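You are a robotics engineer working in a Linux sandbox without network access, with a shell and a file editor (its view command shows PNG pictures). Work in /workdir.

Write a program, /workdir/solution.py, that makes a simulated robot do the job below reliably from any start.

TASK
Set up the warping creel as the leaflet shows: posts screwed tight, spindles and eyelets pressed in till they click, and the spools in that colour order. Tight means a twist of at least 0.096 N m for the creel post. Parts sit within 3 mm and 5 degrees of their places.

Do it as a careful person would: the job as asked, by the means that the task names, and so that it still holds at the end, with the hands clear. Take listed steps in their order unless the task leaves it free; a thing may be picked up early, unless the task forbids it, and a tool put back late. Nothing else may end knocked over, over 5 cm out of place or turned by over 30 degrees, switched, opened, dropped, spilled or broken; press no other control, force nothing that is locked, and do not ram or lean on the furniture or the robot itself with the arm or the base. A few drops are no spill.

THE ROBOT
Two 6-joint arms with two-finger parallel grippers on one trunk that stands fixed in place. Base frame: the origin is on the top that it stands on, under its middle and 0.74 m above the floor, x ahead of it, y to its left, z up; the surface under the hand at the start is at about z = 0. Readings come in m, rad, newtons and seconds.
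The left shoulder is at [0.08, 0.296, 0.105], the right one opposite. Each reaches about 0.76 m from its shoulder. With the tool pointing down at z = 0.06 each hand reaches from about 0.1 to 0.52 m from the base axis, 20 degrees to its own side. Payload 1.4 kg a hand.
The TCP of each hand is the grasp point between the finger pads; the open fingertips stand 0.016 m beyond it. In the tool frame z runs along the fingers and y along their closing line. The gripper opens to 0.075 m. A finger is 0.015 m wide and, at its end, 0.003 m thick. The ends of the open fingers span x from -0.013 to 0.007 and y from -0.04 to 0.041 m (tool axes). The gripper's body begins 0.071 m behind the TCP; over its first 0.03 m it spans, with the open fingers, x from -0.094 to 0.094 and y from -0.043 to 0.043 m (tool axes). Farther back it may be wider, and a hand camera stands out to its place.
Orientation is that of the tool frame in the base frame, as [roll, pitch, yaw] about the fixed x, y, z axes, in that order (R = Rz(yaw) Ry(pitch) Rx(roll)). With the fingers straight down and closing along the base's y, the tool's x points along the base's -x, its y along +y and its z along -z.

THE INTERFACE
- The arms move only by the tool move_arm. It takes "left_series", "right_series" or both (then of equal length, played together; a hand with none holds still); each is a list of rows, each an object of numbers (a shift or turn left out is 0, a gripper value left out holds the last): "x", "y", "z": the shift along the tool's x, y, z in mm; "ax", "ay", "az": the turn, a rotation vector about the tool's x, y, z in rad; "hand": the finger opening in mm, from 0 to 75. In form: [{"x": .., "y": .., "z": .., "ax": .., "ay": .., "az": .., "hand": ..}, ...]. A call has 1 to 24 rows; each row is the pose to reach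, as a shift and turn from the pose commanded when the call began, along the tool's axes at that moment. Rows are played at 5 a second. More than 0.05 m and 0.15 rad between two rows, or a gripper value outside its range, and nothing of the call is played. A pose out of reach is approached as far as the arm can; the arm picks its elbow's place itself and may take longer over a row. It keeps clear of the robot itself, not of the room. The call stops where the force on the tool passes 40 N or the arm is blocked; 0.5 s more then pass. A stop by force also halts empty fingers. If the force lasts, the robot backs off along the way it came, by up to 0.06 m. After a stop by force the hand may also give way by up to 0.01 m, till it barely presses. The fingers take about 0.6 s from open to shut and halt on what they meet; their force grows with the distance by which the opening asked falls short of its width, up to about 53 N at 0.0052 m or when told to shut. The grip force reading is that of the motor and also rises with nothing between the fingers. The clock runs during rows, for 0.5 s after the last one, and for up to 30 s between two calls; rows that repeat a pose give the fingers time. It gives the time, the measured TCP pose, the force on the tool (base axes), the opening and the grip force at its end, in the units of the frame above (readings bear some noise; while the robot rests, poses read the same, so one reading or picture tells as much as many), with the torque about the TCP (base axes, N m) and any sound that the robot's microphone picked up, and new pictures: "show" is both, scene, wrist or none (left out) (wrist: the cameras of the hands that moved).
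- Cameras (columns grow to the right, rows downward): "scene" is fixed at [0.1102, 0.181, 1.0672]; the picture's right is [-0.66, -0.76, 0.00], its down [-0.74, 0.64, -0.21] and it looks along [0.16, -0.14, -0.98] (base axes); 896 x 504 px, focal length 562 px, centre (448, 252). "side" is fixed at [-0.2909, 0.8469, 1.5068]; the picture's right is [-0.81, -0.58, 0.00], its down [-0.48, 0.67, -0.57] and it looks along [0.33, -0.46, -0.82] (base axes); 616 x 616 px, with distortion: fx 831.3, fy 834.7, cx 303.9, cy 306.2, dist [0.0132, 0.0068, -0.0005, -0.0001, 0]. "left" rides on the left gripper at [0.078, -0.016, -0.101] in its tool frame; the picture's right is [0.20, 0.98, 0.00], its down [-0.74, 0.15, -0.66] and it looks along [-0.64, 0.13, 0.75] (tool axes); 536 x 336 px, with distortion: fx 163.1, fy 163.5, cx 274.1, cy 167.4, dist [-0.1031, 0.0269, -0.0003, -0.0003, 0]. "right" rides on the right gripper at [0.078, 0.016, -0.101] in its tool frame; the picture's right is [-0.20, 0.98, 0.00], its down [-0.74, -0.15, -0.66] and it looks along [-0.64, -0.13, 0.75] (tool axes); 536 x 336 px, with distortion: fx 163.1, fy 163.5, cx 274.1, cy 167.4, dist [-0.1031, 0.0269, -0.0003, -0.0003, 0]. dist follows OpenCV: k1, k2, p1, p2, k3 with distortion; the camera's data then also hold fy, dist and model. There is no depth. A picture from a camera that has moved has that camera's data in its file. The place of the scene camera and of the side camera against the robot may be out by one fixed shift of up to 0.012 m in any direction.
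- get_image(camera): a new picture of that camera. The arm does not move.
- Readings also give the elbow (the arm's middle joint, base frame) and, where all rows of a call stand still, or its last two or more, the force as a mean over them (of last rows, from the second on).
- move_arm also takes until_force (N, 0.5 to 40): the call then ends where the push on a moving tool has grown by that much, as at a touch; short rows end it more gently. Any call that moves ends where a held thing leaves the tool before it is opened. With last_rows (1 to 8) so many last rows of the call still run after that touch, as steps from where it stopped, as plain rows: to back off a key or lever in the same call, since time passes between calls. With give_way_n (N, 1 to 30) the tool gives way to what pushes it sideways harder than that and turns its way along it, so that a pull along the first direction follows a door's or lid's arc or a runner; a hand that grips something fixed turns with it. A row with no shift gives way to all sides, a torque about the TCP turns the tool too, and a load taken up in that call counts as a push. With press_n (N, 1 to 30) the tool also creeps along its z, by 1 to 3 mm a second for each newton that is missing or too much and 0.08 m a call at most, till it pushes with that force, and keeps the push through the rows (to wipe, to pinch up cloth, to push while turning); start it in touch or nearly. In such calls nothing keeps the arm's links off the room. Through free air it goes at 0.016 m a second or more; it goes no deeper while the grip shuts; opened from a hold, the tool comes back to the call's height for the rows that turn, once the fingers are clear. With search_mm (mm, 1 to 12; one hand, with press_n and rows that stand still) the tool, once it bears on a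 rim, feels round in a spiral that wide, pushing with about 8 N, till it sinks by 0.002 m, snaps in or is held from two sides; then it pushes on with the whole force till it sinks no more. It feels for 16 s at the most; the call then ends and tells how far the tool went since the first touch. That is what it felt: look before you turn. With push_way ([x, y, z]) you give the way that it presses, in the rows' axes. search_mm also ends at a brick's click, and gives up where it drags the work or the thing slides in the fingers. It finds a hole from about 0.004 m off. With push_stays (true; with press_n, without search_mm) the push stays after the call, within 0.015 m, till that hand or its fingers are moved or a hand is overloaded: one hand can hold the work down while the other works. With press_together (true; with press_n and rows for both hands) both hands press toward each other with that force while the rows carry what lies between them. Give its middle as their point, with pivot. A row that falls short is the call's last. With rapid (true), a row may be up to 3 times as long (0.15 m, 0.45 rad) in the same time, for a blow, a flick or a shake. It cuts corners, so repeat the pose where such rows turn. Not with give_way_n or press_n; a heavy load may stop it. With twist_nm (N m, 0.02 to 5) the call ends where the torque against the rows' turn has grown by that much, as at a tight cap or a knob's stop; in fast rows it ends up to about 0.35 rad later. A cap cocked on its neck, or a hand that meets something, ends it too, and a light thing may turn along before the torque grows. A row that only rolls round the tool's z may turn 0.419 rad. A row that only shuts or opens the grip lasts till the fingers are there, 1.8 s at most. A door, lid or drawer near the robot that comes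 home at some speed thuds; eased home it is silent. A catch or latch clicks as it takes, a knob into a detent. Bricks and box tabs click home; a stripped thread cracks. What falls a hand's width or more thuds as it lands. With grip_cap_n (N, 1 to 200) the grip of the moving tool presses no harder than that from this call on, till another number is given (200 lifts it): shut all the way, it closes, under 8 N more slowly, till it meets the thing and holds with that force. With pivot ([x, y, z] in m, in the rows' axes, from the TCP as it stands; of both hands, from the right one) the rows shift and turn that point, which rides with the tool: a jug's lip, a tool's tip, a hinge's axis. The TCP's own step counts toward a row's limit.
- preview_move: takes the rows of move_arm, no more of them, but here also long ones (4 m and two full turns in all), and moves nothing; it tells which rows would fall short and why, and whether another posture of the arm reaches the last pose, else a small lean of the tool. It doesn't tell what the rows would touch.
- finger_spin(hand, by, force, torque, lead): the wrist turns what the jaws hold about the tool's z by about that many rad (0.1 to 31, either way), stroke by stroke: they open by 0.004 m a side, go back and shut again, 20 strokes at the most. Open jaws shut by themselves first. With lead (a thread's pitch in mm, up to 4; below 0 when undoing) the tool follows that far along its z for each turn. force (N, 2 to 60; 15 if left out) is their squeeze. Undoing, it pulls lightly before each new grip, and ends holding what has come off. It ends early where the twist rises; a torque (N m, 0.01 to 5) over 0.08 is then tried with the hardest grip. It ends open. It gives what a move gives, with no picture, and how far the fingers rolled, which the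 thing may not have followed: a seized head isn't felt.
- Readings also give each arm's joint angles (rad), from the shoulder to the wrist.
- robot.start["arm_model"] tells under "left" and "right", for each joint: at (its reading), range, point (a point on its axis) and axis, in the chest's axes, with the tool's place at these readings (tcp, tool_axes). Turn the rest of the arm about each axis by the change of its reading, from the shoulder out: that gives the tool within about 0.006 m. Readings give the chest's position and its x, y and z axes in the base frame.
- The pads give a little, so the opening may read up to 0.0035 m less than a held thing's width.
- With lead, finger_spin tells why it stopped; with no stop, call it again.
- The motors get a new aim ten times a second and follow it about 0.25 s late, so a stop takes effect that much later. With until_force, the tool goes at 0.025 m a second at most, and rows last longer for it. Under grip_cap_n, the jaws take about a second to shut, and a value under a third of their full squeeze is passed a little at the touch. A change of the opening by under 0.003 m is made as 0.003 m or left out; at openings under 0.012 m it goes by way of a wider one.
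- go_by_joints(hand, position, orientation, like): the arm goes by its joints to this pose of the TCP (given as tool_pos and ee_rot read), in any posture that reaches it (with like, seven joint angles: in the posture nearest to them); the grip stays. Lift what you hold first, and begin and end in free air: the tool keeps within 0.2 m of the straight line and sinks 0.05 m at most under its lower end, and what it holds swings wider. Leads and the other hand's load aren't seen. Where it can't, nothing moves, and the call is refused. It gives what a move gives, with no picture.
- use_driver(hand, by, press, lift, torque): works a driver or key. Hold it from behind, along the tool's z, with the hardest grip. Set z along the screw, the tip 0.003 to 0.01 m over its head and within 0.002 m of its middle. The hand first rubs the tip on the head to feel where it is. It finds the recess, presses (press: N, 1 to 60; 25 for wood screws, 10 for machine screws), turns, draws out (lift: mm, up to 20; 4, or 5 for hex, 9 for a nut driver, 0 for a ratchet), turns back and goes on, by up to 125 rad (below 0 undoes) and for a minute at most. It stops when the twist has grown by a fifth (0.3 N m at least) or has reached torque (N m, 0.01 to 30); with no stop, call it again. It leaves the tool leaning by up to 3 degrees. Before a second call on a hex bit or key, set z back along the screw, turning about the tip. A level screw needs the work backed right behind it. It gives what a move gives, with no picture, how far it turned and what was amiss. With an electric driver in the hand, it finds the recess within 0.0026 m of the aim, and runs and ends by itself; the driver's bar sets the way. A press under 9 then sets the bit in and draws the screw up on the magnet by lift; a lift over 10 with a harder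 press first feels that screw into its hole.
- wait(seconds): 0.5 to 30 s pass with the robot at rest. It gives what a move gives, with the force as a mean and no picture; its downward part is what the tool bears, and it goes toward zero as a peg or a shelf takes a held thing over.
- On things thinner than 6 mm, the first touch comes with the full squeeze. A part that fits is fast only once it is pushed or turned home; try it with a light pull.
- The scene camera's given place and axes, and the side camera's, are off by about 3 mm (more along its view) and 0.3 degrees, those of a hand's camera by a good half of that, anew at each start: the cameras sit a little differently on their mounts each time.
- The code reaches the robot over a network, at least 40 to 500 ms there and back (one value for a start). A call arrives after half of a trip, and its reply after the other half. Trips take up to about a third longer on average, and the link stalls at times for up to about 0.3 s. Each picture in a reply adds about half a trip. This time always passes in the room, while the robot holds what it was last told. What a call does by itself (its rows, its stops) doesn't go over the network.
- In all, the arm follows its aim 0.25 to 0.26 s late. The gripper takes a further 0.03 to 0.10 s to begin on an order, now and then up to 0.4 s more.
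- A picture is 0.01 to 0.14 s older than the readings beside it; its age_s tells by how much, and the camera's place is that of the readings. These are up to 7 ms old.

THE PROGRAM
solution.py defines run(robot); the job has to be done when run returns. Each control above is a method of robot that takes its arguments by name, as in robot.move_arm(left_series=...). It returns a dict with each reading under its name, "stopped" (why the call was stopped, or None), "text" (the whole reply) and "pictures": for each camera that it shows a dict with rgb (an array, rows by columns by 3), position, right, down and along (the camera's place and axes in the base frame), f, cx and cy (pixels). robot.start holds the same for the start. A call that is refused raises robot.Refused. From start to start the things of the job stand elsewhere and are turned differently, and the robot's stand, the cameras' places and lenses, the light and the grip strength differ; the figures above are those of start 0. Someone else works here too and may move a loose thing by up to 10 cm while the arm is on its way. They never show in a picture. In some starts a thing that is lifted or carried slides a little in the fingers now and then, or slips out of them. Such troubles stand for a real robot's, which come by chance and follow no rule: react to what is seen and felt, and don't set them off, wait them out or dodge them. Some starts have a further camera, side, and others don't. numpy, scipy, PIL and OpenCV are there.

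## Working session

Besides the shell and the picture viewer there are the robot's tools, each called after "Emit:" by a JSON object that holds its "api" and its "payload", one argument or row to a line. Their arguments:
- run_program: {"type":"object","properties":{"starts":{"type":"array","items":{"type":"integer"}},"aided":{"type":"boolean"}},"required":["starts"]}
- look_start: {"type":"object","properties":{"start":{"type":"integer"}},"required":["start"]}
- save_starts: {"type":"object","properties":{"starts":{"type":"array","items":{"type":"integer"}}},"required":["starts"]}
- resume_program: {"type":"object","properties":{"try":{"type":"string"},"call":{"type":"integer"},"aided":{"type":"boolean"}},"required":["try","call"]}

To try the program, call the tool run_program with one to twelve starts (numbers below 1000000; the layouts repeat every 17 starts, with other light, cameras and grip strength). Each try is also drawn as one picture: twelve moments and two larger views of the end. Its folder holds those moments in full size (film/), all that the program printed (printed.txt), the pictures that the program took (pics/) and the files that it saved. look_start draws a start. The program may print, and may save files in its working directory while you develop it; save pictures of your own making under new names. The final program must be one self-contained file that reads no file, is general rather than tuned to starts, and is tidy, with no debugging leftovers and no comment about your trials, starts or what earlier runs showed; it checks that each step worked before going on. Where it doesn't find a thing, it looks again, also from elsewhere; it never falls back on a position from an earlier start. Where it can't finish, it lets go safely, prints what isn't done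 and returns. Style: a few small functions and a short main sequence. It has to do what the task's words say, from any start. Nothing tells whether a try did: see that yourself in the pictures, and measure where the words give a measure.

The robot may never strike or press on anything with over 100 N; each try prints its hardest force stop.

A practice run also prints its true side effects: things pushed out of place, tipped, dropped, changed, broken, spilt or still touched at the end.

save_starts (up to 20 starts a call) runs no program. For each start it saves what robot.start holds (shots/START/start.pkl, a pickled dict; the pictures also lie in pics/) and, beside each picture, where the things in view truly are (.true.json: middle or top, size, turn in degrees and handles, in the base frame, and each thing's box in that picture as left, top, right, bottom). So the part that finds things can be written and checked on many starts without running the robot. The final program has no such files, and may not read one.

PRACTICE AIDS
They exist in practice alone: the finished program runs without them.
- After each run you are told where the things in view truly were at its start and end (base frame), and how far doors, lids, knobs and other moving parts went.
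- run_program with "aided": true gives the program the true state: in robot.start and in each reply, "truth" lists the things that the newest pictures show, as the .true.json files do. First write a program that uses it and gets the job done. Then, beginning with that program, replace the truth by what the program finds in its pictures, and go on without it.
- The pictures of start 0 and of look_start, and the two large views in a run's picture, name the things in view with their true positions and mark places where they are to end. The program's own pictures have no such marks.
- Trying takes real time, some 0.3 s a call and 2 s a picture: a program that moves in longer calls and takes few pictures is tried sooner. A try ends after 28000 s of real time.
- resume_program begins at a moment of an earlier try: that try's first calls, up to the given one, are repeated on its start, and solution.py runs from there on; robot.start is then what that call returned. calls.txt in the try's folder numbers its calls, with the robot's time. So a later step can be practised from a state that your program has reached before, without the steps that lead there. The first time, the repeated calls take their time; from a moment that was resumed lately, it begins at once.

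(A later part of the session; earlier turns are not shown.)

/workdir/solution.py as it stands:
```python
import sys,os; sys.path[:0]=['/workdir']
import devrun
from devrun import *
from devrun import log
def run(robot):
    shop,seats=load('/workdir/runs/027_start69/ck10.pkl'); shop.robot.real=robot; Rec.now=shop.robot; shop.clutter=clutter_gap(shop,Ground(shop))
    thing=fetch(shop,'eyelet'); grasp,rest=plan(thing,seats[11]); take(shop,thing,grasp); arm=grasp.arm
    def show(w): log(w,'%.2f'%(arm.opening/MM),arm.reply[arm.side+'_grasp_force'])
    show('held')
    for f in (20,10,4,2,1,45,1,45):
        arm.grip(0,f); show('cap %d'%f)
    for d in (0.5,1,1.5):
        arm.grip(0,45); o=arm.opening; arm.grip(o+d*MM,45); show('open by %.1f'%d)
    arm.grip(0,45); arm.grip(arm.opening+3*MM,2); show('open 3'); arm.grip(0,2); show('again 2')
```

```bash
cd /workdir; cat src/g_look.py src/f_grasp.py
```

```text
from f_grasp import *

# ---------------------------------------------------------------- looking

FIXTURES = ('base', 'spindle board', 'spool board')
PARTS = ('rail', 'post', 'post', *COLOURS, *['spindle'] * 4, *['eyelet'] * 4)
LOST, SLIDE = -4, spread(2.5, 0.1, 2.5, 0.1, 2.5, 0.1)
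# The share of its outline that a find has to show, where that isn't the usual one.
PLAIN = {**dict.fromkeys(FIXTURES, 0.42), 'eyelet': 0.36, **dict.fromkeys(('blue', 'red', 'yellow'), 0.15)}
PARKED = np.array([1, -0.6, 0, 1.4, 0, 0])
# Where the leaflet draws the spools, from left to right, in two of its panels.
DRAWN = np.array([[(0, -0.1256 - 0.0168 * i, 0.203 - 0.0025 * i), (0, -0.0234 - 0.0172 * i, 0.0685 - 0.0023 * i)] for i in range(4)])


class Snag(Exception):
    """A step didn't work out."""


def need(condition, complaint):
    if not condition:
        raise Snag(complaint)


class Shop(World):
    """The robot and the things of the job."""

    def __init__(self, robot):
        super().__init__()
        self.robot, self.rng, self.bare = robot, np.random.default_rng(0), np.zeros(GRID.shape[:2], bool)
        self.arms, self.phantoms, self.clutter = [Arm(self, robot, side) for side in SHOULDER], [], np.ones(self.bare.shape)
        self.scene = Node(self, picture_pose(robot.start['pictures']['scene']), spread(7, 7, 7, 0.3, 0.3, 0.5))
        for kind in ('mast', 'unseen'):
            Node(self, np.eye(4), kind=kind)
        for kind in (*FIXTURES, 'label', 'leaflet', 'wall', *PARTS):
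            Node(self, kind=kind)
        self.base = self['base']

    def __getitem__(self, kind):
        return next(node for node in self.nodes if node.kind == kind)

    def clock(self):
        return self.arms[0].reply['t']

    def missing(self, kind):
        return [node for node in self.nodes if node.kind == kind and not node.known]

    def loose(self, kinds=PARTS):
        return [thing for thing in self.things if thing.kind in kinds and thing.parent is None]

    def suspect(self, thing):
        """Allow that a fixture has been pushed or a held thing has slid a long way; tells whether the thing is such."""
        if thing.kind in FIXTURES:
            self.forget(thing, 1, spread(10, 10, 0, 0, 0, 2.5))
        holders = [arm for arm in self.arms if arm.held is thing]
        for arm in holders:
            self.forget(arm.hand, 1, 4 * HAND_DOUBT)
            self.doubt(thing, 3 * SLIDE, arm.hand.pose)
        return thing.kind in FIXTURES or bool(holders)

    def look(self, arm=None, picture=None):
        """Take a picture with a hand's camera, else the scene camera, and bring the model into line with it."""
        name = arm.side if arm else 'scene'
        view = View(picture or self.robot.get_image(camera=name)['pictures'][name], arm.camera if arm else self.scene)
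        for each in self.arms:
            view.hide(np.c_[each.balls(each.q)])
        things = [thing for thing in self.seen if thing.kind != 'leaflet' or self['unseen'].known]
        view.tally = self.fit(view, things, self.suspect) if things else {}
        if view.fitted:
            self.bare |= bare_table(view)
            self.clutter = clutter_gap(self, Ground(self))
            for thing, (expected, shown) in view.tally.items():
                thing.trust = min(thing.trust + shown - 0.17 * expected, 2)
        if arm:
            view.camera = None
        return view


def park(arm):
    """Fold the arm up out of the way; tells whether it got there."""
    goal = PARKED * np.r_[np.sign(SHOULDER[arm.side][1]), np.ones(5)]
    return norm(goal - arm.q) < 0.1 or travel(arm, goal) or travel(arm, goal * np.r_[0, np.ones(5)])


def turn_of(arm):
    """Make room for this arm."""
    park(arm.other)
    return arm


def view_of(shop, point, distance, arm=None, views=()):
    """Views (one or none) of a point by a hand's camera, if possible from another side than these views."""
    arms = [arm] if arm else sorted(shop.arms, key=lambda arm: norm(point - SHOULDER[arm.side]))
    for more, arm in itertools.product((0, 0.05, 0.1, 0.2), arms):
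        if norm(point - SHOULDER[arm.side]) < 0.8:
            for q in viewpoints(turn_of(arm), [point + 0.02 * Z], [distance + more - 0.02] * 2, [view.pose[:3, 3] for view in views])[:2]:
                if travel(arm, q):
                    view = shop.look(arm)
                    return [view] if view.fitted or sum(expected for expected, _ in view.tally.values()) < 30 else []
    return []


def close_views(shop, point):
    """Views of a point from close by and from two sides."""
    views = view_of(shop, point, 0.19)
    return views + view_of(shop, point, 0.19, views=views)


def overview(shop):
    """A view by the scene camera, with both arms out of its way."""
    for arm in shop.arms:
        park(arm)
    return shop.look()


def middle(thing):
    return apply(thing.pose, thing.shape.bounds.mean(0))


def settle(thing, where, size):
    """Put a thing at rest at a pose that is good to about size mm and degrees."""
    flat = spread(1, 1, 0, 0, 0, 0.4) if thing.shape.boxes else spread(1, 1, 0.2, 0.3, 0.3, 0)
    centre = pose(apply(where, thing.shape.bounds.mean(0)))
    thing.place(where, size * (flat if where[2, 2] > 0.9995 else spread(1, 1, 0.7, 1, 1, 1)), axes=centre)


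def slide_into_place(thing, views, flips=(0,)):
    """Slide a long rod along its axis, and with flips turn it end for end, to where the views show it best."""
    def merit(local):
        thing.local = local
        return sum(Edges(thing.world, view, [thing]).tally()[0] @ [-0.2, 1] for view in views)

    start, length = thing.local, thing.shape.bounds[:, 2].sum()
    best = max((start @ pose(Z * (shift * MM + flip * length), X * np.pi * flip) for flip in flips for shift in range(-14, 15)), key=merit)
    log('   slide', twist(inv(start) @ best) / spread(*[1] * 6), merit(best) - merit(start))
    thing.local = best if merit(best) > merit(start) + 3 / len(flips) else start


def refit(thing, views, where):
    settle(thing, where, 1.5)
    for view in views:
        thing.world.fit(view, [thing])


def trial(thing, views, where, weight):
    """How well views agree with a thing that is fitted to them from this pose on."""
    before = thing.world.state()
    refit(thing, views, where)
    expected, shown = sum(Edges(thing.world, view, [thing]).tally()[0] for view in views)
    thing.world.restore(before)
    return np.sqrt(weight) * shown - 0.2 * expected


def locate(shop, kind, views):
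    """Put the missing things of a kind where these views show them; gives the place of a find too faint to count."""
    search = views and shop.missing(kind) and Search(shop, [view.follow() for view in views], kind)
    for thing in shop.missing(kind) if search else []:
        where, expected, shown = search.best()
        log('   locate', kind, where[:3, 3] / MM, where[:3, 2], '%.0f %.2f' % (shown, shown / (expected + 1e-9)))
        if shown < max(PLAIN.get(kind, 0.32) * expected, 12 if kind == 'eyelet' else 20):
            return where[:3, 3] if shown > 0.25 * expected else None
        if kind == 'eyelet':
            where = max(search.rivals(where), key=lambda rival: trial(thing, views, *rival))[0]
        refit(thing, views, where)
        if kind == 'post' and thing.pose[2, 2] < 0.9:
            slide_into_place(thing, views, (0, 1))
        settle(thing, thing.pose, 1.2)


def hunt(shop, kind, near, views, enough=1):
    """Look from above, after each faint find, and ever wider round a place, till enough loose things of a kind are known."""
    spiral = (np.clip(near + 0.08 * np.sqrt(i) * heading(2.4 * i), [0.1, -0.55, 0], [0.5, 0.85, 0]) for i in itertools.count())
    hints, later = [], []
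    for turn in range(24):
        hint = locate(shop, kind, views + later[-6:])
        if len(shop.loose([kind])) >= enough:
            return
        if turn == 16:
            shop.phantoms.clear()
        if turn % 8 == 0:
            views = [view for view in views if not view.camera] + [overview(shop)]
        elif hint is not None and all(norm(hint - old) > 0.03 for old in hints):
            hints.append(hint)
            later += close_views(shop, hint)
        else:
            later += view_of(shop, next(spiral), 0.24) + view_of(shop, next(spiral), 0.24)
    raise Snag('no %s is to be seen' % kind)


def shades(shop, views, points):
    """The mean colour of each row of points, by the views that show them; NaN if none does."""
    total, count = 0, 0
    for view in views:
        pixels, sight = view.follow().project(points), points - view.pose[:3, 3]
        depth, away = shop.cast(view.pose[:3, 3], unit(sight).reshape(-1, 3))[0].reshape(sight.shape[:2]), norm(sight, axis=2)
        weight = (view.shows(pixels) * (depth > away - 5 * MM) * (view.focal[0] / away) ** 2)[..., None]
        total, count = total + (weight * view.sample(view.balanced(), pixels)).sum(1), count + weight.sum(1)
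    return total / np.where(count > 0, count, np.nan)


def find_front(shop, views):
    """Turn the model of the base so that its label lies where the views show it."""
    label = SHAPES['label'].edges[:, :3] * [0.5, 0.9, 1] + SHAPES['label'].bounds.mean(0) * [0.5, 0, 0]
    for _ in range(4):
        front, back = shades(shop, views, apply(shop.base.pose, [label, label * [-1, 1, 1]]))[:, 2]
        log('   front', front, back)
        if abs(front - back) > 0.2:
            shop.base.place(shop.base.pose @ about_z(np.pi * (back > front)), np.zeros(6))
            return shop['label'].place(shop.base.pose, np.zeros(6), shop.base)
        views = view_of(shop, middle(shop.base), 0.34, views=views) or views
    raise Snag("the base's label is not to be seen")


def read_leaflet(shop, views):
    """The colours of the spools, from left to right, as the leaflet draws them."""
    points = apply(shop['leaflet'].pose, (DRAWN[:, :, None] + Z * np.array([[-3], [0], [3]]) * MM).reshape(4, -1, 3))
    for _ in range(5):
        tints = chroma(shades(shop, views, points))
        tints -= tints.mean(0)
        fits = sorted((np.sum(unit(tints.ravel()) * TINTS[[COLOUR[name] for name in order]].ravel()), order)
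                      for order in itertools.permutations(COLOURS))
        log('   leaflet', fits[-1], fits[-2][0])
        if fits[-1][0] > 1.02 * fits[-2][0] > 1:
            return fits[-1][1]
        views = views + view_of(shop, points.mean((0, 1)), 0.3, views=views)
    raise Snag('the leaflet cannot be read')


def survey(shop):
    """Find the fixtures and the tall parts from high above; gives the order of the colours."""
    views = [shop.look(picture=shop.robot.start['pictures']['scene'])]
    for arm in shop.arms:
        arm.play(arm.sweep(arm.q, arm.q - [0, 0.55, 0, 0, 0, 0]), rest=0)
    views.append(overview(shop))
    for kind in FIXTURES[::-1]:
        hunt(shop, kind, np.array([0.3, 0.15, 0]), views)
    shop.forget(shop.base, 0, np.zeros(6))
    for arm in shop.arms[::-1]:
        board = min((middle(shop[kind]) for kind in FIXTURES[1:]), key=lambda at: -at[1] * SHOULDER[arm.side][1])
        for share in (0.55, 0.1, 1.1):
            views += view_of(shop, share * board + (1 - share) * middle(shop.base), 0.36, arm, views[-1:])
    find_front(shop, views)
    for kind in ('leaflet', 'rail', 'post', *COLOURS):
        hunt(shop, kind, home(shop, kind), views, PARTS.count(kind) or 1)
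    locate(shop, 'spindle', views)
    sheet = shop['leaflet'].pose
    shop['wall'].place(frame(sheet[:3, 3], sheet[:3, 0], Z), np.zeros(6))
    order = read_leaflet(shop, views)
    shop['unseen'].known = False
    return order


def home(shop, kind):
    """Where things of a kind are first looked for."""
    if kind == 'leaflet':
        return apply(shop.base.pose, 0.2 * X)
    return middle(shop['spool board' if kind in (*COLOURS, 'eyelet') else 'spindle board'])


def catch_up(shop, views):
    """Find those things again that the pictures no longer show at their places."""
    for thing in shop.loose((*FIXTURES, *PARTS)):
        if thing.trust < LOST:
            log('   lost', thing.kind, thing.trust)
            before, count, thing.known = thing.pose, len(shop.loose([thing.kind])), False
            hunt(shop, thing.kind, before[:3, 3], views, 0 if thing.kind in ('spindle', 'eyelet') else count)
            if thing is shop.base and thing.pose[:3, 0] @ before[:3, 0] < 0:
                settle(thing, thing.pose @ about_z(np.pi), 1.2)


def covered(thing):
    """Whether another loose thing lies on this one."""
    balls = thing.shape.balls
    raised = apply(thing.pose, balls[:, :3]) + Z * np.array([8, 16, 24])[:, None, None] * MM
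    return solid_gap([other for other in thing.world.loose() if other is not thing], raised, balls[:, 3]).min() < -2 * MM


def fetch(shop, kind):
    """A loose thing of a kind that lies free, just seen from close by."""
    for _ in range(8):
        if not shop.loose([kind]):
            lost = shop.missing(kind)[0]
            hunt(shop, kind, middle(lost) if lost.pose[:3, 3].any() else home(shop, kind), [])
        thing = min(shop.loose([kind]), key=lambda thing: (covered(thing), thing.tries))
        spot, tries, thing.tries = middle(thing), thing.tries, 0
        settle(thing, thing.pose, 2)
        views = close_views(shop, spot)
        if views and (kind in ('spindle', 'eyelet') or thing.pose[2, 2] < 0.9):
            thing.known = False
            locate(shop, kind, views)
        catch_up(shop, views)
        near = [other for other in shop.loose([kind]) if norm(middle(other) - spot) < 0.02]
        for thing in near[:1]:
            thing.tries = tries + 1
            if views and not covered(thing):
                return thing
    raise Snag('no %s can be made out' % kind)
from e_plan import *

# ---------------------------------------------------------------- choosing a grasp

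PAD, HOVER, LIFT = -3 * MM, 12 * MM, 25 * MM
Grip = namedtuple('Grip', 'spots reaches width spare force entry release tilt endwise', defaults=[False])
# For each kind of thing: the spots (x, z) at which to hold it, how far beyond the TCP these may lie, its width, the spare
# opening, the squeeze, its heights over home as it enters its seat and as it is let go, and its tilt when put down.
GRIPS = {'post': Grip([(0, z) for z in (0.12, 0.135, 0.1, 0.08)], (0.006, 0.0105), 0.02, 0.022, 50, 0.011, 0.004, 90 * DEG),
         'spindle': Grip([(0, z) for z in (0.035, 0.02, 0.05, 0.07)], (0.008, 0.0115), 0.012, 0.016, 50, 0.017, 0.003, 95.3 * DEG),
         'eyelet': Grip([(0, 0.0065), (0, 0.0085)], (0.007, 0.009, 0.011), 0.019, 0.012, 45, 0.014, 0.005, 90 * DEG),
         'rail': Grip([(x, 0.011) for x in (0, 0.03, -0.03, 0.06, -0.06, 0.09, -0.09, 0.115, -0.115, 0.135, -0.135)],
                      (0.008,), 0.03, 0.014, 55, 0.012, 0.003, 0),
         **dict.fromkeys(COLOURS, Grip([(0, z) for z in (0.05, 0.06, 0.035)], (0.006,), 0.046, 0.014, 25, 0.088, 0.002, 0))}
# Grips that serve only to get a thing out of a tight place.
MAKESHIFTS = {'spindle': [GRIPS['spindle']._replace(spots=[(0, 0.012)]),
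                          GRIPS['spindle']._replace(spots=[(0, 0.0025)], width=0.028, spare=0.012)],
              'eyelet': [GRIPS['eyelet']._replace(spots=[(0, -0.008), (0, -0.011)], width=0.012, spare=0.014),
                         GRIPS['eyelet']._replace(spots=[(0, -0.001)], width=0.026, endwise=True)]}
# The hold is the tool in the frame of the thing, once that frame is turned by the turn.
Grasp = namedtuple('Grasp', 'merit arm grip hold opening turn')


def grasp_pose(spot, lean, reach, endwise=False):
    """The tool in the frame of a thing that it holds."""
    return pose((spot[0], 0, spot[1]), X * np.pi / 2 * endwise) @ pose((0, 0, 0), Y * lean) @ DOWN @ pose((-PAD, 0, -reach))


def fits_hand(thing, holds):
    return thing.shape.distance(apply(holds, PALM[:, :3])).min(-1) > 0.016


def ease(arm, tools, shut, opening, rise, ignore, least):
    """How well each tool pose, with the fingers shut and open, and the way up from it suit the arm; -inf where it won't do."""
    merit = np.full(tools.shape[:-2], -np.inf)
    good = (np.abs(tools[..., 2, 1]) < 0.4) & (tools[..., 2, 2] < (0.1 if least > 0 else 0.35))
    good[good] = joint_room(inverse(inv(arm.foot()) @ tools[good], arm.side)) > -0.1
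    if not good.any():
        return merit
    q = arm.posture(pose(Z * np.array([0, 0, 3 * MM, rise / 2, rise])[:, None, None]) @ tools[good])
    spare, gaps = room(q).min(0), np.zeros(q.shape[:2])
    fine = spare > 0.015
    for k in range(5):
        for part in np.array_split(np.flatnonzero(fine), fine.sum() // 200 + 1) if fine.any() else []:
            gaps[k, part] = clearance(arm, q[k, part], shut if k == 1 else opening, ignore, alone=True)
        fine &= gaps[k] > least
    value = (np.interp(np.minimum(gaps[1] + 3 * MM, gaps[2:].min(0)) / MM, [-5, 5, 15], [-5, 5.5, 6.5]) + np.interp(spare, [0, 0.08, 0.16], [-4.5, 0.8, 1.5])
             - 3 * np.abs(tools[good][:, 2, 1]) - tools[good][:, 2, 2])
    value -= sum(4 * (norm(q[0] - shunned, axis=1) < 0.35) for shunned in arm.shunned)
    merit[good] = np.where(fine, value, -np.inf)
    return merit


def rate(arm, thing, grip, places, holds, spare=0.7, rise=LIFT, step=10, least=0.5 * MM):
    """For each place of a thing and each hold, the merit of the best turn of the thing, and that turn."""
    turns = about_z(np.arange(0, 360, step if thing.shape.rods else 180) * DEG)
    if thing.shape.boxes:
        turns = np.vstack([turns @ pose((0, 0, 0), X * roll * DEG) for roll in (0, 3, -3, 6, -6)])
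    tools = places[..., None, None, :, :] @ turns @ holds[:, None]
    merit = ease(arm, tools, grip.width, grip.width + spare * grip.spare, rise, [thing], least)
    merit -= 30 * np.abs(turns[:, 2, 1])
    return merit.max(-1), turns[merit.argmax(-1)]


def rate_at_seat(arm, thing, seat, holds, **options):
    grip = GRIPS[thing.kind]
    return rate(arm, thing, grip, seat.at(grip.release), holds, rise=grip.entry + HOVER - grip.release, **options)


class Reach:
    """The ways in which one arm can take a thing from where it is, with one grip."""

    def __init__(self, arm, thing, grip):
        self.arm, self.thing, self.grip = arm, thing, grip
        holds, cost, reach = map(np.array, zip(*[
            (grasp_pose(spot, lean * DEG, reach, grip.endwise), 0.3 * i + 150 * reach, reach) for i, spot in enumerate(grip.spots)
            for reach in grip.reaches for lean in ([0] if grip.endwise else range(-140, 141, 5))]))
        clear = fits_hand(thing, holds)
        self.holds, self.cost, self.plain = holds[clear], cost[clear], np.flatnonzero(reach[clear] == reach.max())

    @cached_property
    def picks(self):
        """The merit and turn of each hold where the thing is, and the opening; in a tight place that is narrower."""
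        best, where = None, self.thing.pose
        for spare, least in ((1, 0.5 * MM), (0.4, 0), (0.3, -MM * np.clip(self.thing.tries, 2, 5))):
            merit, turns = rate(self.arm, self.thing, self.grip, where, self.holds, spare, LIFT, 20 if where[2, 2] > 0.9 else 10, least)
            merit = merit - self.cost - 3 * (1 - spare)
            if best is None or merit.max() > best[0].max():
                best = merit, turns, self.grip.width + spare * self.grip.spare
            if best[0].max() > 1:
                break
        return best

    def grasp(self, merit, i):
        return Grasp(merit, self.arm, self.grip, self.holds[i], self.picks[2], self.picks[1][i])

    def direct(self, seat):
        """The best grasp that takes the thing to its seat, or None."""
        picks, best = self.picks[0], None
        order = np.argsort(-picks)[:np.isfinite(picks).sum()]
        for batch in np.array_split(order, len(order) // 16 + 1) if len(order) else []:
            if best and best.merit > picks[batch[0]] + 8:
                break
            merit = picks[batch] + rate_at_seat(self.arm, self.thing, seat, self.holds[batch])[0]
            if merit.max() > (best.merit if best else -np.inf):
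                best = self.grasp(merit.max(), batch[merit.argmax()])
        return best

    def varied(self, merits):
        """A few of the best holds, no two with the same lean."""
        chosen = []
        for i in np.argsort(-merits)[:np.isfinite(merits).sum()]:
            if (self.holds[chosen, :3, 2] @ self.holds[i, :3, 2] < np.cos(12 * DEG)).all():
                chosen.append(i)
        return np.array(chosen[:8 if self.grip.tilt else 3], int)


def resting_places(thing, n=400):
    """Poses in which a thing can be put down in the open, on the bare table or in a tray."""
    world, ground, size = thing.world, Ground(thing.world), norm(np.diff(thing.shape.bounds, axis=0))
    height = ground.at(GRID)
    flat = (world.bare & (height == 0)) | (np.abs(height - TRAY_FLOOR) < MM)
    spots = GRID[cv2.distanceTransform(flat.astype(np.uint8), cv2.DIST_L2, 3) * CELL > min(size / 2 + 0.02, 0.05)]
    spots = spots[np.min([norm(spots - at, axis=1) for at in SHOULDER.values()], 0) < 0.5]
    spots = spots[world.rng.integers(len(spots), size=n)]
    places = np.c_[spots[:, :2], world.rng.uniform(0, 2 * np.pi, n), [GRIPS[thing.kind].tilt] * n, np.ones(n)]
    places[:, :2] -= heading(places[:, 2])[:, :2] * np.sin(places[:, 3:4]) * thing.shape.bounds.mean(0)[2]
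    poses, balls = ground.rest(thing.shape, places), thing.shape.balls
    others = [other for other in world.things if other is not thing]
    level = poses[:, 2, 3] - ground.at(spots) < 0.016
    return poses[level & (solid_gap(others, apply(poses, balls[:, :3]) + 0.008 * Z, balls[:, 3]) > 0.006)]


def rate_at_rest(arm, thing, grip, places, holds, **options):
    return rate(arm, thing, grip, places, holds, step=20 if grip.endwise else 180 if grip.tilt else 40, **options)


def by_way_of_rest(reaches, makeshifts, seat):
    """Grasps that take a thing to a resting place from which it can be taken to its seat, each with that place."""
    thing, grip = reaches[0].thing, reaches[0].grip
    places = resting_places(thing)
    onward = np.full(len(places), -np.inf)
    for reach in reaches:
        puts = np.full(len(reach.cost), -np.inf)
        puts[reach.plain] = rate_at_seat(reach.arm, thing, seat, reach.holds[reach.plain], step=20)[0] - reach.cost[reach.plain]
        holds = reach.varied(puts)
        if len(holds):
            onward = np.maximum(onward, (rate_at_rest(reach.arm, thing, grip, places, reach.holds[holds], spare=1)[0] + puts[holds]).max(1))
    onward -= 2 * norm(places[:, :3, 3] - thing.pose[:3, 3], axis=1)
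    options = []
    for batch in np.array_split(np.argsort(-onward), len(places) // 40 + 1):
        for reach in reaches + makeshifts:
            holds = reach.varied(reach.picks[0])
            if len(holds):
                puts = rate_at_rest(reach.arm, thing, reach.grip, places[batch], reach.holds[holds])[0]
                merit = onward[batch, None] + reach.picks[0][holds] + puts - (18 if reach in reaches else 20)
                i, k = np.unravel_index(merit.argmax(), merit.shape)
                options.append((reach.grasp(merit[i, k], holds[k]), places[batch[i]]))
        if any(np.isfinite(grasp.merit) for grasp, _ in options):
            break
    return options


def plan(thing, seat):
    """A grasp for a thing, and the place at which it is to be put down first, if it can't go straight to its seat."""
    reaches, makeshifts = ([Reach(arm, thing, grip) for arm in thing.world.arms for grip in grips]
                           for grips in ([GRIPS[thing.kind]], MAKESHIFTS.get(thing.kind, [])))
    options = [(grasp, None) for grasp in (reach.direct(seat) for reach in reaches) if grasp]
    if not any(grasp.merit > 10 for grasp, _ in options):
        options += by_way_of_rest(reaches, makeshifts, seat)
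    return max((option for option in options if np.isfinite(option[0].merit)), key=lambda option: option[0].merit, default=(None, None))


def stand_off(arm, tool, opening, distance=0.035):
    """The pose near this one from which the open hand has the clearest straight way to it."""
    ways = unit(np.array([Z, -tool[:3, 2], Z - tool[:3, 2], tool[:3, 0], tool[:3, 0] + Z, -tool[:3, 0] + Z, -tool[:3, 0]]))
    poses = pose(ways[:, None] * np.linspace(0.25, 1, 4)[:, None] * distance) @ tool
    q = arm.posture(poses)
    gaps = np.where(usable(q), clearance(arm, np.nan_to_num(q).reshape(-1, 6), opening).reshape(-1, 4), -1)
    merit = np.minimum(gaps.min(1), 4 * MM) + 0.1 * np.minimum(gaps[:, -1], 10 * MM) - 0.1 * MM * np.arange(len(ways))
    return poses[merit.argmax(), -1] if merit.max() > -0.5 else tool


def stroke(arm, post, hold):
    """The longest run of postures in which the hand turns clockwise with a post."""
    q = arm.posture(post.pose @ about_z(-np.arange(0, 720, 6.5) * DEG) @ hold)
    good = room(q) > 0.03
    if good.any():
        good[good] = clearance(arm, q[good], 0.04, [post], alone=True) > 6 * MM
    return q[max((run[good[run]] for run in np.split(np.arange(len(q)), np.flatnonzero(~good))), key=len)]


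def turning_hold(post):
    """The arm and the hold that give the longest strokes with a post."""
    holds = [grasp_pose((0, height), lean * DEG, 0) for lean in (0, -8, -16, -24, 8, 16, 24) for height in (0.125, 0.11, 0.09)]
    return max(((arm, hold) for arm in post.world.arms for hold in holds if fits_hand(post, hold)),
               key=lambda option: min(len(stroke(option[0], post, option[1])), 30) - 15 * abs(option[1][0, 2]))


def yielding(arm, q, point):
    """How far beyond postures q the joints have to be aimed for each newton that bears down on a point."""
    moments = joint_moments(link_frames(q, arm.side), apply(inv(arm.foot()), point), -Z)
    return moments * (1 / STIFFNESS + np.abs(arm.error[12:18]))


def push_poses(arm, point, n=2500):
    """Tool poses about a point in which the shut fingertips can bear down on it, and what each costs."""
    rng = arm.world.rng
    turns = pose((0, 0, 0), heading(rng.uniform(0, 2 * np.pi, n)) * rng.uniform(0, 1.1, (n, 1))) @ about_z(rng.uniform(0, 2 * np.pi, n)) @ DOWN
    tools = turns @ pose(np.clip(5 * turns[:, 2, :3], -1, 1) * [0.007, 0.003, 0] - [-0.002, 0, 0.016])
    q = arm.posture(pose(point + np.array([0, 0.016])[:, None, None] * Z) @ tools)
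    good = (room(q) > 0.03).all(0)
    tools, q = tools[good], q[0, good]
    give = yielding(arm, q, point) if len(q) else q
    cost = np.where(joint_room(q + 25 * give) > 0.02, 35 * norm(give, axis=1) + 0.1 * tools[:, 2, 2], np.inf)
    cost += 0.1 * (joint_room(q + 35 * give) < 0.02) + sum(0.1 * (norm(q - shunned, axis=1) < 0.35) for shunned in arm.shunned)
    best = np.argsort(cost)[:min(np.isfinite(cost).sum(), 40)]
    return [(cost[i], arm, tools[i]) for i in best if clearance(arm, arm.posture(pose(point + 0.012 * Z) @ tools[i])[None], 0, alone=True) > 7 * MM]
```

```bash
cd /workdir; cat src/d_arm.py src/e_plan.py
```

```text
from c2_find import *

# ---------------------------------------------------------------- the arms

MASSES = ((1, (0, 0, 0.13), 1.2), (2, (0.12, 0, 0.055), 1.0), (3, (0.06, 0, 0.05), 0.47), (4, (0, 0, 0), 0.4),
          (5, (0.06, 0, -0.013), 0.5))
FRICTION = np.array([0.25, 0.55, 0.55, 0.42, 0.38, 0.4]) * DEG
# How far each joint trails its aim by friction and for a N m of weight, and how well that is known beforehand.
LAG = np.c_[FRICTION, np.array([0, 0, -0.05, 0.1, -0.5, 0]) * DEG]
LAG_DOUBT = np.c_[0.2 * FRICTION, np.array([0.01, 0.03, 0.04, 0.3, 0.8, 0.8]) * DEG]
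STIFFNESS, RUN_UP = np.array([80, 80, 80, 10, 10, 10]), 1.2 * DEG
# An arm's unknowns: shift and turn of its foot, and for each joint its offset, its give for a N m and its play.
ARM_MEAN = np.r_[spread(5, 0, -1, 0, -0.3, 0), np.array([0, 0, 0, 0.5, 0, 0, 0, .05, .06, .8, 1.2, 1, .2, .05, 0, 0, 0, 0]) * DEG]
ARM_DOUBT = np.r_[spread(12, 8, 5, .5, .6, .6), np.array([.8, .8, .8, 2.5, 1.6, 1.6, 0, .05, .06, .4, .6, .6, .1, .05, .05, .1, .1, .1]) * DEG]
HAND_DOUBT = spread(0.6, 0.6, 0.6, 0.17, 0.17, 0.17)


def joint_moments(frames, point, force):
    """Moment about each joint of a force at a point."""
    return np.stack([(np.cross(point - m[..., :3, 3], force) * (m[..., :3, :3] @ axis)).sum(-1)
                     for m, axis in zip(frames, AXES)], -1)


def weight_moments(frames):
    return sum(joint_moments(frames, frames[i][..., :3, :3] @ centre + frames[i][..., :3, 3], -9.81 * mass * Z)
               * (np.arange(6) <= i) for i, centre, mass in MASSES)


def between(a, b, step, turn):
    """Poses on the straight way from a to b, no more than a step and a turn apart."""
    move = twist(inv(a) @ b)
    n = int(max(norm(move[:3]) / step, norm(move[3:]) / turn)) + 1
    share = np.arange(1, n + 1)[:, None] / n
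    return a @ pose(share * move[:3], share * move[3:])


def picture_pose(picture):
    return frame(picture['position'], picture['right'], picture['along'])


class Arm(Node):
    """An arm: where its tool truly is for a posture as read, and the moves that take it to a posture."""

    def __init__(self, world, robot, side):
        super().__init__(world, np.eye(4), ARM_DOUBT)
        self.robot, self.side, self.error, self.held, self.clicks = robot, side, ARM_MEAN.copy(), None, 0
        self.hand, self.plinth = Node(world, np.eye(4), HAND_DOUBT, self), Node(world, np.eye(4), kind='foot')
        self.aim, self.adrift, self.shunned = self.reading(robot.start), False, []
        self.lag, self.lag_cov = LAG.copy(), np.square(LAG_DOUBT)[:, None] * np.eye(2)
        self.q, self.slack, self.way = inverse(self.aim, side), np.zeros(6), np.zeros(6)
        self.camera = Node(world, inv(self.aim) @ picture_pose(robot.start['pictures'][side]),
                           spread(1.5, 1.5, 1.5, 0.2, 0.2, 0.2), self.hand)
        self.read(robot.start)

    @property
    def other(self):
        return next(arm for arm in self.world.arms if arm is not self)

    def reading(self, reply):
        return pose(reply[self.side + '_tool_pos'], Rotation.from_euler('xyz', reply[self.side + '_ee_rot']).as_rotvec())

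    def read(self, reply):
        q = inverse(self.reading(reply), self.side)
        keep = np.exp(-norm(q - self.q) / 0.6)
        self.world.forget(self.hand, keep, HAND_DOUBT * np.sqrt(1 - keep ** 2))
        self.hand.local = pose(*np.split(keep * twist(self.hand.local), 2))
        self.slack = np.clip(self.slack + (q - self.q) / (0.2 * DEG), -1, 1)
        self.q, self.reply, self.opening = q, reply, reply[self.side + '_opening']
        self.strain = np.nan_to_num(inverse(self.aim, self.side) - q)
        self.force = np.array(reply.get(self.side + '_mean force', reply[self.side + '_wrist_force']))
        self.shift(0)

    def foot(self):
        return pose(SHOULDER[self.side] + self.error[:3], self.error[3:6]) @ pose(-SHOULDER[self.side])

    def bend(self, q, load=0):
        """How far the joints truly stand from their readings."""
        offset, give, play = self.error[6:].reshape(3, 6)
        return offset + give * (weight_moments(link_frames(q, self.side)) + load) - play * self.slack

    def frames(self, q, load=0):
        """True frames of the links and the tool at postures q."""
        foot = self.foot()
        return [foot @ m for m in link_frames(q + self.bend(q, load), self.side)]

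    def tool(self, q):
        return self.frames(q)[-1] @ self.hand.local

    def posture(self, tool):
        """Joint readings that truly put the tool at these poses; NaN where out of reach."""
        real = inverse(inv(self.foot()) @ tool @ inv(self.hand.local), self.side)
        return real - self.bend(np.nan_to_num(real) - self.error[6:12])

    def shift(self, step):
        self.error = self.error + step
        self.links = self.frames(self.q, STIFFNESS * (np.clip(self.strain, -1.5 * FRICTION, 1.5 * FRICTION) - self.strain))
        self.local, self.plinth.local = self.links[-1], self.foot() @ pose(SHOULDER[self.side] * [1, 1, 0])

    def sensitivity(self):
        turn, tcp = self.local[:3, :3], self.local[:3, 3]
        axes = [*np.eye(3), *(m[:3, :3] @ axis for m, axis in zip(self.links, AXES))]
        points = [SHOULDER[self.side]] * 3 + [m[:3, 3] for m in self.links]
        turns = np.array([np.r_[np.cross(a, tcp - p) @ turn, a @ turn] for a, p in zip(axes, points)]).T
        joints = turns[:, 3:]
        return np.hstack([np.vstack([turn.T, np.zeros((3, 3))]), turns,
                          joints * weight_moments(self.links), -joints * self.slack])

    def balls(self, q, opening=None):
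        """Centres (for each posture) and radii of the balls that fill the hand and the links."""
        frames = self.frames(q)
        groups = [(frames[-1], hand_balls(self.side, self.opening if opening is None else opening))]
        groups += [(frames[i], balls) for i, balls in LINK_BALLS.items()]
        return (np.concatenate([apply(m, balls[:, :3]) for m, balls in groups], -2),
                np.concatenate([balls[:, 3] for _, balls in groups]))

    def call(self, aims, opening=None, **options):
        """Play up to 24 aims for the tool, as read; tells whether all were played."""
        steps = [twist(inv(self.aim) @ m) * np.repeat([1000, 1], 3) for m in aims]
        grip = {} if opening is None else {'hand': float(np.clip(opening / MM, 0, 75))}
        rows = [dict(zip(('x', 'y', 'z', 'ax', 'ay', 'az'), step.tolist()), **grip) for step in steps]
        reply = self.robot.move_arm(**{self.side + '_series': rows}, **options)
        self.clicks += 'snap' in reply['text'] or 'click' in reply['text']
        whole = not reply['stopped'] and 'out of reach' not in reply['text']
        self.aim = aims[-1] if whole else self.reading(reply)
        for arm in self.world.arms:
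            arm.adrift |= not whole
            arm.read(reply)
        return whole

    def take_aim(self):
        """After a stop the robot's aim is not known exactly: give it a new one, the pose at which the arm stands."""
        position, orientation, like = (list(self.reply[self.side + name]) for name in ('_tool_pos', '_ee_rot', '_joint angles'))
        try:
            reply = self.robot.go_by_joints(hand=self.side, position=position, orientation=orientation, like=like)
        except self.robot.Refused:
            return
        self.aim, self.adrift = self.reading(self.reply), bool(reply['stopped'])
        self.read(reply)

    def burdens(self, q):
        return np.c_[self.way, weight_moments(link_frames(q, self.side))]

    def learn(self, moved):
        """Note how far the joints that have just moved freely trail their aims."""
        burdens = self.burdens(self.q)
        reach = np.einsum('jab,jb->ja', self.lag_cov, burdens) * (np.abs(moved) > 2 * DEG)[:, None]
        gain = reach / ((reach * burdens).sum(1) + (0.4 * DEG) ** 2)[:, None]
        self.lag = self.lag + gain * (self.strain - (self.lag * burdens).sum(1))[:, None]
        self.lag_cov = self.lag_cov - gain[:, :, None] * reach[:, None]

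    def play(self, postures, opening=None, rest=1, **options):
        """Go through postures, aiming beyond each by what friction, weight and play hold back."""
        aims = []
        for before, q in zip([self.q, *postures], postures):
            self.way = np.clip(self.way + (q - before) / (0.12 * DEG), -1, 1)
            beyond = (self.lag * self.burdens(q)).sum(1) + self.error[18:] * (self.way - self.slack)
            aims.append(forward(np.clip(q + beyond, LOW + 0.003, HIGH - 0.003), self.side))
        return self.steer(aims + aims[-1:] * rest, opening, **options)

    def steer(self, aims, opening=None, **options):
        """Play any number of aims, with rows put between those that lie too far apart."""
        if self.adrift:
            self.take_aim()
        rows = []
        for before, aim in zip([self.aim, *aims], aims):
            rows += list(between(before, aim, 0.045, 0.14))
        return all(self.call(rows[i:i + 24], opening, **options) for i in range(0, len(rows), 24))

    def move(self, tool, step=12 * MM):
        """Take the tool straight to a true pose; tells whether it could."""
        postures = self.line(tool, step)
        return bool((joint_room(postures) > 0).all()) and self.play(postures)

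    def creep(self, tool):
        """Take the tool to a true pose by a slow run-up from above, long enough for every joint to come unstuck."""
        goal, above = self.posture(np.array([tool, pose(8 * MM * Z) @ tool]))
        raising = np.sign(joint_moments(link_frames(goal, self.side), tool[:3, 3], Z) + 1e-3)
        start = np.where(np.abs(above - goal) > RUN_UP, above, goal + RUN_UP * raising).clip(LOW + 0.01, HIGH - 0.01)
        return min(joint_room(goal), joint_room(start)) > 0 and self.play(
            [*self.sweep(self.q, start, 12 * MM), *np.linspace(start, goal, 5)])

    def grip(self, opening, force=200):
        return self.call([self.aim] * (6 if opening == 0 else 3), opening, grip_cap_n=force)

    def sweep(self, a, b, step=35 * MM):
        """Postures from a to b, close enough together to be rows."""
        fine = np.linspace(a, b, 41)
        m = forward(fine, self.side)
        turn = Rotation.from_matrix(np.swapaxes(m[:-1, :3, :3], 1, 2) @ m[1:, :3, :3]).magnitude()
        cost = np.r_[0, np.cumsum(np.maximum(norm(np.diff(m[:, :3, 3], axis=0), axis=1) / step, turn / 0.115) + 1e-9)]
        return a + (b - a) * np.interp(np.linspace(0, cost[-1], int(cost[-1]) + 2)[1:], cost, np.linspace(0, 1, 41))[:, None]

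    def line(self, tool, step=12 * MM):
        """Postures that take the tool straight to a true pose."""
        return self.posture(between(self.hand.pose, tool, step, 0.1))
from d_arm import *

# ---------------------------------------------------------------- keeping clear

DOWN = np.diag([-1.0, 1, -1, 1])
TRANSIT, HEAP = 25 * MM, 0.07
WEIGHTS = np.array([1, 1, 1, 0.5, 0.5, 0.25])


def ball_gap(a, a_radii, b, b_radii):
    square = (a * a).sum(-1)[..., None] + (b * b).sum(-1)[..., None, :] - 2 * a @ np.swapaxes(b, -1, -2)
    return (np.sqrt(np.maximum(square, 0)) - a_radii[:, None] - b_radii).min((-1, -2))


def solid_gap(things, centres, radii, limit=0.06):
    """For each set of balls the least gap to the things and the table, up to a limit."""
    gaps = np.minimum(centres[..., 2] - radii, limit)
    reach = np.array([centres.reshape(-1, 3).min(0), centres.reshape(-1, 3).max(0)]) + np.outer([-1, 1], [radii.max() + limit] * 3)
    for thing in things:
        m, (lo, hi) = thing.pose, thing.shape.bounds
        if (np.abs(apply(m, (lo + hi) / 2) - reach.mean(0)) > (np.abs(m[:3, :3]) @ (hi - lo) + reach[1] - reach[0]) / 2).any():
            continue
        local = apply(inv(m), centres)
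        near = np.maximum(lo - local, local - hi).max(-1) - radii < gaps
        gaps[near] = np.minimum(gaps[near], thing.shape.distance(local[near]) - np.broadcast_to(radii, near.shape)[near])
    return gaps.min(-1)


def heap_gap(world, centres, radii):
    """For each set of balls the least gap to the clutter on the table, taken as heaps with steep sides."""
    height = centres[..., 2]
    return (np.maximum(height - HEAP, (height + 2 * on_map(world.clutter, centres)) / np.sqrt(5)) - radii).min(-1)


def clearance(arm, q, opening=None, ignore=(), load=None, alone=False):
    """Least gap of the arm to anything, at postures q; load is a shape and its pose in the hand."""
    frames, world = arm.frames(q), arm.world
    things = [thing for thing in world.things if thing not in ignore and thing is not arm.held]
    hand = hand_balls(arm.side, arm.opening if opening is None else opening)
    hand[2 * len(FINGER):, 3] += 4 * MM
    if load:
        balls = load[0].balls
        hand = np.vstack([hand, np.c_[apply(load[1], balls[:, :3]), balls[:, 3]]])
    centres, radii = apply(frames[-1], hand[:, :3]), hand[:, 3]
    links = np.concatenate([apply(frames[i], balls[:, :3]) for i, balls in LINK_BALLS.items()], -2)
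    link_radii = np.concatenate([balls[:, 3] for balls in LINK_BALLS.values()])
    outer = (hand[:, 2] > -0.125) & ((np.arange(len(hand)) % 3 == 0) | (radii > 0.015))
    gaps = [solid_gap(things, centres, radii), heap_gap(world, centres, radii),
            solid_gap([thing for thing in things if thing.kind != 'foot'], links, link_radii + 10 * MM),
            ball_gap(centres[:, outer], radii[outer], links[:, :10], link_radii[:10])]
    if not alone:
        gaps.append(ball_gap(np.concatenate([centres[:, outer], links], 1), np.r_[radii[outer], link_radii] + 20 * MM,
                             *(part[::2] for part in arm.other.balls(arm.other.q))))
    return np.min(gaps, 0)


def load_of(arm):
    return arm.held and (arm.held.shape, inv(arm.hand.pose) @ arm.held.pose)


def room(q):
    """Angle left to a joint's limit, a stretched elbow or a wrist near the shoulder's axis; negative beyond them."""
    wrist = (LINKS[1, 0] + LINKS[2, 2] * np.sin(q[..., 1]) + norm(LINKS[3]) * np.sin(q[..., 1] + q[..., 2] + 1.3306)
             + LINKS[4, 0] * np.cos(q[..., 1:4].sum(-1)))
    return np.fmin(joint_room(q), np.minimum(3 * (wrist - 0.035), q[..., 2] + 1.17))


def usable(q):
    return room(q) > 0.015


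def detours(arm, start, goal):
    """Postures that a way from start to goal might pass through."""
    rng, tools = np.random.default_rng(0), []
    for m in (arm.tool(start), arm.tool(goal)):
        inward = unit((SHOULDER[arm.side] - m[:3, 3]) * [1, 1, 0])
        tools += [pose(Z * up + back * inward) @ m for up in (0.04, 0.08, 0.14, 0.2) for back in (0, 0.05)]
        tools += [m @ pose(step) for step in (-0.05 * X, 0.09 * X, -0.05 * Z, -0.09 * Z)]
    return np.vstack([np.clip(arm.posture(np.array(tools)), LOW + 0.05, HIGH - 0.05),
                      [q - up * np.array([0, 1, 0.3, 0, 0, 0]) for q in (start, goal, (start + goal) / 2) for up in (0.15, 0.3, 0.5)],
                      start + rng.uniform(-0.2, 1.2, (60, 6)) * (goal - start) + rng.normal([0, -0.3, -0.2, 0, 0, 0], 0.25, (60, 6))])


def route(arm, goal, margin, slope):
    """Corners of a way through free air to a posture, or None; the gap kept grows by slope from both ends."""
    load, ends = load_of(arm), np.array([arm.q, goal])
    gaps, places = clearance(arm, ends, load=load), forward(ends, arm.side)

    def free(a, b):
        q = np.linspace(a, b, 3 * len(arm.sweep(a, b)) + 4)
        m = forward(q, arm.side)[:, None]
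        away = norm((m - places)[..., :3, 3], axis=-1) + 0.03 * norm((m - places)[..., :3, :3], axis=(-1, -2))
        wanted = np.minimum((gaps - 4 * MM + slope * away).min(1), margin)
        return (usable(q) | (away.min(1) < 0.05)).all() and all(
            (clearance(arm, q[k::3], load=load) >= wanted[k::3]).all() for k in (1, 2, 0))

    if free(*ends):
        return [goal]
    vias = detours(arm, *ends)
    vias = vias[usable(vias)]
    points = np.vstack([ends, vias[clearance(arm, vias, load=load) > 0.6 * margin]])
    length = norm((points[:, None] - points) * WEIGHTS, axis=-1) ** 1.3 + 0.1
    checked = np.eye(len(points), dtype=bool)
    for _ in range(150):
        way, before = [1], dijkstra(length, indices=0, return_predecessors=True)[1]
        while way[0] > 0:
            way.insert(0, before[way[0]])
        if way[0] < 0:
            break
        for a, b in zip(way, way[1:]):
            if not (checked[a, b] or free(points[a], points[b])):
                length[a, b] = length[b, a] = 0
                break
            checked[a, b] = checked[b, a] = True
        else:
            return list(points[way[1:]])
    return None


def travel(arm, goal):
    """Go through free air to a posture; tells whether the arm got there."""
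    if joint_room(goal) <= 0:
        return False
    for margin, slope, step in ((TRANSIT, 0.2, 35 * MM), (0.5 * TRANSIT, 0.06, 18 * MM)):
        corners = route(arm, goal, margin, slope)
        if corners:
            rows = [q for a, b in zip([arm.q] + corners, corners) for q in (*arm.sweep(a, b, step), b)]
            last_leg = goal - [arm.q, *corners][-2]
            if not arm.play(rows):
                return False
            arm.learn(last_leg)
            return True
    return False


def set_opening(arm, opening):
    """Give the empty hand an opening, at a place that has room for it; tells whether it could."""
    if abs(opening - arm.opening) < 2 * MM:
        return True
    places = np.vstack([arm.q, detours(arm, arm.q, arm.q)])
    gaps = np.min([clearance(arm, np.nan_to_num(places), each) for each in np.linspace(arm.opening, opening, 5)], 0)
    return (gaps[0] > 8 * MM or any(travel(arm, q) for q in places[usable(places) & (gaps > 15 * MM)][:3])) and arm.grip(opening, 30)


def effort(arm, q):
    return norm((q - arm.q) * WEIGHTS, axis=-1)


def aloft(arm, q):
    """Which postures keep the arm well clear of what is known, and above small things that aren't."""
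    centres, radii = arm.balls(q)
    return (clearance(arm, q, load=load_of(arm)) > TRANSIT) & ((centres[..., 2] - radii).min(1) > 0.045)


def hidden(arm, points, eyes):
    """For each eye the share of the points that things or the other arm hide from it."""
    (centres, radii), count = arm.other.balls(arm.other.q), 0
    for point in points:
        rays = unit(eyes - point)
        along = np.maximum(rays @ (centres - point).T, 0)
        behind_arm = np.square(centres - point).sum(1) - along ** 2 < (radii + 0.06 * along + 2 * MM) ** 2
        count = count + (behind_arm.any(1) | (arm.world.cast(point, rays)[0] < norm(eyes - point, axis=1)))
    return count / len(points)


def viewpoints(arm, points, distances, others, sideways=False):
    """Free postures, the best first, from which the hand's camera sees points, and from another side than other eyes."""
    rng, n, target = arm.world.rng, 9000 if sideways else 1500, points[0]
    lean, away = rng.uniform(0.5, 1.55, n) if sideways else 0.7 * np.sqrt(rng.uniform(0, 1, n)), rng.uniform(*distances, n)
    eye = pose(target, heading(rng.uniform(0, 2 * np.pi, n)) * lean[:, None]) @ about_z(rng.uniform(0, 2 * np.pi, n)) @ pose(Z * away[:, None])
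    aside = rng.normal([-0.4, 0, 0], [0.06, 0.3 if sideways else 0.1, 0], (n, 3))
    q = arm.posture(eye @ DOWN @ pose((0, 0, 0), aside) @ inv(arm.camera.local))
    good = np.flatnonzero(room(q) > 0.08)[:n // 12]
    good = good[[free for i in range(0, len(good), 100) for free in aloft(arm, q[good[i:i + 100]])]]
    rays = eye[good, :3, 2]
    cost = 0.2 * effort(arm, q[good]) + 4 * hidden(arm, points, eye[good, :3, 3]) + 8 * away[good] + (1 - rays[:, 2]) * (not sideways)
    for other in others:
        cost += 3 * np.maximum((0.95 if sideways else 0.45) - norm(np.cross(rays, unit(other - target)), axis=1), 0)
    return q[good[np.argsort(cost)]]
```

```bash
cd /workdir; cat stub.py devrun.py build.py lc.sh ed.py
```

```text
import sys; sys.path[:0]=['/workdir']
import devrun
def run(robot): devrun.job(robot)
"""dev only: runs the job with logging and checkpoints"""
import os; os.environ['OMP_NUM_THREADS']='1'; os.environ['OPENBLAS_NUM_THREADS']='1'
import sys,pickle,time,traceback,shutil
if not os.path.exists('src'): shutil.copytree('/workdir/src','src',ignore=shutil.ignore_patterns('__pycache__'))
sys.path[:0]=[os.path.abspath('src'),'/workdir']
from i_main import *
import g_look,h_skill
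cv2.setNumThreads(1)
np.set_printoptions(precision=1,suppress=True,linewidth=170)
def extra(r): return [l[:160] for l in r['text'].split('\n') if l.strip() and not l.startswith(('t:','left_','right_','chest','left joints','right joints','stops so far'))]
class Rec:
    now=None
    def __init__(s,robot): s.real=robot; s.start=robot.start; s.n=0; s.t=0; s.last=None; Rec.now=s
    def __getstate__(s): return dict(n=s.n,t=s.t,start=None,last=None)
    def __getattr__(s,k):
        if k.startswith('__') or k=='real': raise AttributeError(k)
        f=getattr(s.real,k)
        if k=='Refused': return f
        def g(**kw):
            s.n+=1; r=s.last=f(**kw); s.t=r.get('t',s.t); e=extra(r) if k!='get_image' else []
            if e: log('   !!',e)
            return r
        return g
def log(*w):
    with open('log.txt','a') as f: print('%4d %4.0f'%(Rec.now.n,Rec.now.t),*w,file=f)
_call=Arm.call
def call(arm,aims,opening=None,**o):
    q0=arm.q; ok=_call(arm,aims,opening,**o)
    with open('moves.pkl','ab') as f: pickle.dump(dict(n=Rec.now.n,side=arm.side,q0=q0,q=arm.q,aims=inverse(np.array(aims),arm.side),way=arm.way,ok=ok,held=arm.held and arm.held.kind,lag=arm.lag,force=arm.force,
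       who=[f.name for f in traceback.extract_stack()[-7:-1]]),f)
    return ok
Arm.call=call
import a_geo; a_geo.log.out=log
import zlib,io
class Slim(pickle.Pickler):
    def persistent_id(s,o):
        if isinstance(o,Shape): return ('shape',[k for k,v in SHAPES.items() if v is o][0])
        if isinstance(o,Rec): return ('rec',)
        if isinstance(o,dict) and 'text' in o: return ('reply',o.get('text'))
        if isinstance(o,np.ndarray) and o.ndim==2 and o.shape[0]==o.shape[1]>100 and o.dtype==float: return ('cov',o.astype(np.float32))
def snap(shop,n):
    os.makedirs('st',exist_ok=True); b=io.BytesIO(); Slim(b).dump(shop); open('st/%d.z'%n,'wb').write(zlib.compress(b.getvalue(),1))
_look=Shop.look
def look(shop,arm=None,picture=None):
    before=[(t.kind,t.pose) for t in shop.seen]; snap(shop,Rec.now.n+(picture is None))
    v=_look(shop,arm,picture); R=Rec.now
    rec=dict(n=R.n,name=arm.side if arm else 'scene',pose=v.pose,focal=v.focal,centre=v.centre,dist=v.dist,mask=np.packbits(v.mask>0),size=v.mask.shape,fitted=v.fitted,
      things=[(t.kind,t.pose,t.trust,v.tally.get(t),t.parent.__class__.__name__ if t.parent is None else (t.parent.kind or 'hand')) for t in shop.seen],before=before,
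      hands=[(a.hand.pose,a.opening,a.q) for a in shop.arms],truth=(R.last or {}).get('truth'))
    with open('looks.pkl','ab') as f: pickle.dump(rec,f)
    if not v.fitted and v.tally: log('   unfitted look',rec['name'])
    return v
Shop.look=look
def save(name,shop,seats):
    pickle.dump((shop,seats),open('ck%s.pkl'%name,'wb')); log('CHECKPOINT',name,'cpu %.0f'%time.process_time())
def load(path):
    shop,seats=pickle.load(open(path,'rb'))
    for t in shop.nodes:
        if t.kind: t.shape=SHAPES[t.kind]
    return shop,seats
def job(robot,resume=None,upto=99,skip=()):
    seats=[]
    if resume:
        shop,seats=load('/workdir/runs/'+resume); shop.robot.real=robot; Rec.now=shop.robot
    else: shop=Shop(Rec(robot))
    try:
        if not resume: seats=seats_of(shop.base,survey(shop)); save('s',shop,seats)
        for i,seat in enumerate(seats[:upto]):
            if not seat.done and i not in skip: mount(shop,seat); save(i,shop,seats)
        log('ALL DONE')
    except Exception:
        log(traceback.format_exc()); print('FAILED',sys.exc_info()[1]); save('x',shop,seats)
    clear_hands(shop); log('end cpu %.0f'%time.process_time())
"""dev: concatenates src into the final program"""
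import re,ast,sys
ORDER='a_geo b_shape c_track c2_find d_arm e_plan f_grasp g_look h_skill i_main'.split()
out=[]
for name in ORDER:
    lines=[l for l in open('/workdir/src/%s.py'%name).read().split('\n') if not re.match(r'from [a-i]2?_\w+ import \*',l) and not l.endswith('# dev') and not re.match(r'\s*log\(',l)]
    out.append('\n'.join(lines).strip('\n'))
text='\n\n\n'.join(out)+'\n'
text=re.sub(r'\n{4,}','\n\n\n',text)
names=[t.id for n in ast.parse(text).body if isinstance(n,ast.Assign) for x in n.targets for t in ast.walk(x) if isinstance(t,ast.Name)]+[n.name for n in ast.parse(text).body if hasattr(n,'name')]
assert len(names)==len(set(names)),[n for n in names if names.count(n)>1]
print('unused:',[n for n in names if len(re.findall(r'\b%s\b'%n,text))<2])
assert not re.search(r'(?<![\w.])log\(',text)
open(sys.argv[1] if len(sys.argv)>1 else '/workdir/solution.py','w').write(text); print(len(text.split('\n')),'lines',len(text),'bytes')
#!/bin/bash
# compact log
W=${W:-120} ./lg.sh "$@" | grep -v -E "${X:-locate|push}" | sed -E 's/^ ?[0-9]+ [0-9]+ (near|sink|push)/\1/; s/^ ?([0-9]+) [0-9]+ unfitted look (.).*/U\1\2/; s/^ ?([0-9]+) [0-9]+ /\1 /' | awk '{ if ($1=="near"||$1=="sink"||$1=="push"||$1 ~ /^U[0-9]/) printf " | %s", $0; else printf "\n%s", $0}' | cut -c1-${C:-330}; echo
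import re
def sub(f,a,b,n=1):
    p='/workdir/'+(f if '.' in f else 'src/'+f+'.py'); s=open(p).read()
    assert s.count(a)==n,(f,a[:60],s.count(a)); open(p,'w').write(s.replace(a,b))
def func(f,name,new):
    """replace a def (top level or method) by new text"""
    p='/workdir/'+(f if '.' in f else 'src/'+f+'.py'); s=open(p).read()
    m=list(re.finditer(r'^( *)(def|class) %s\b.*\n(?:\1 .*\n|\n+(?=\1 ))*'%re.escape(name),s,re.M)); assert len(m)==1,(f,name,len(m))
    open(p,'w').write(s[:m[0].start()]+new.lstrip('\n')+s[m[0].end():])
```

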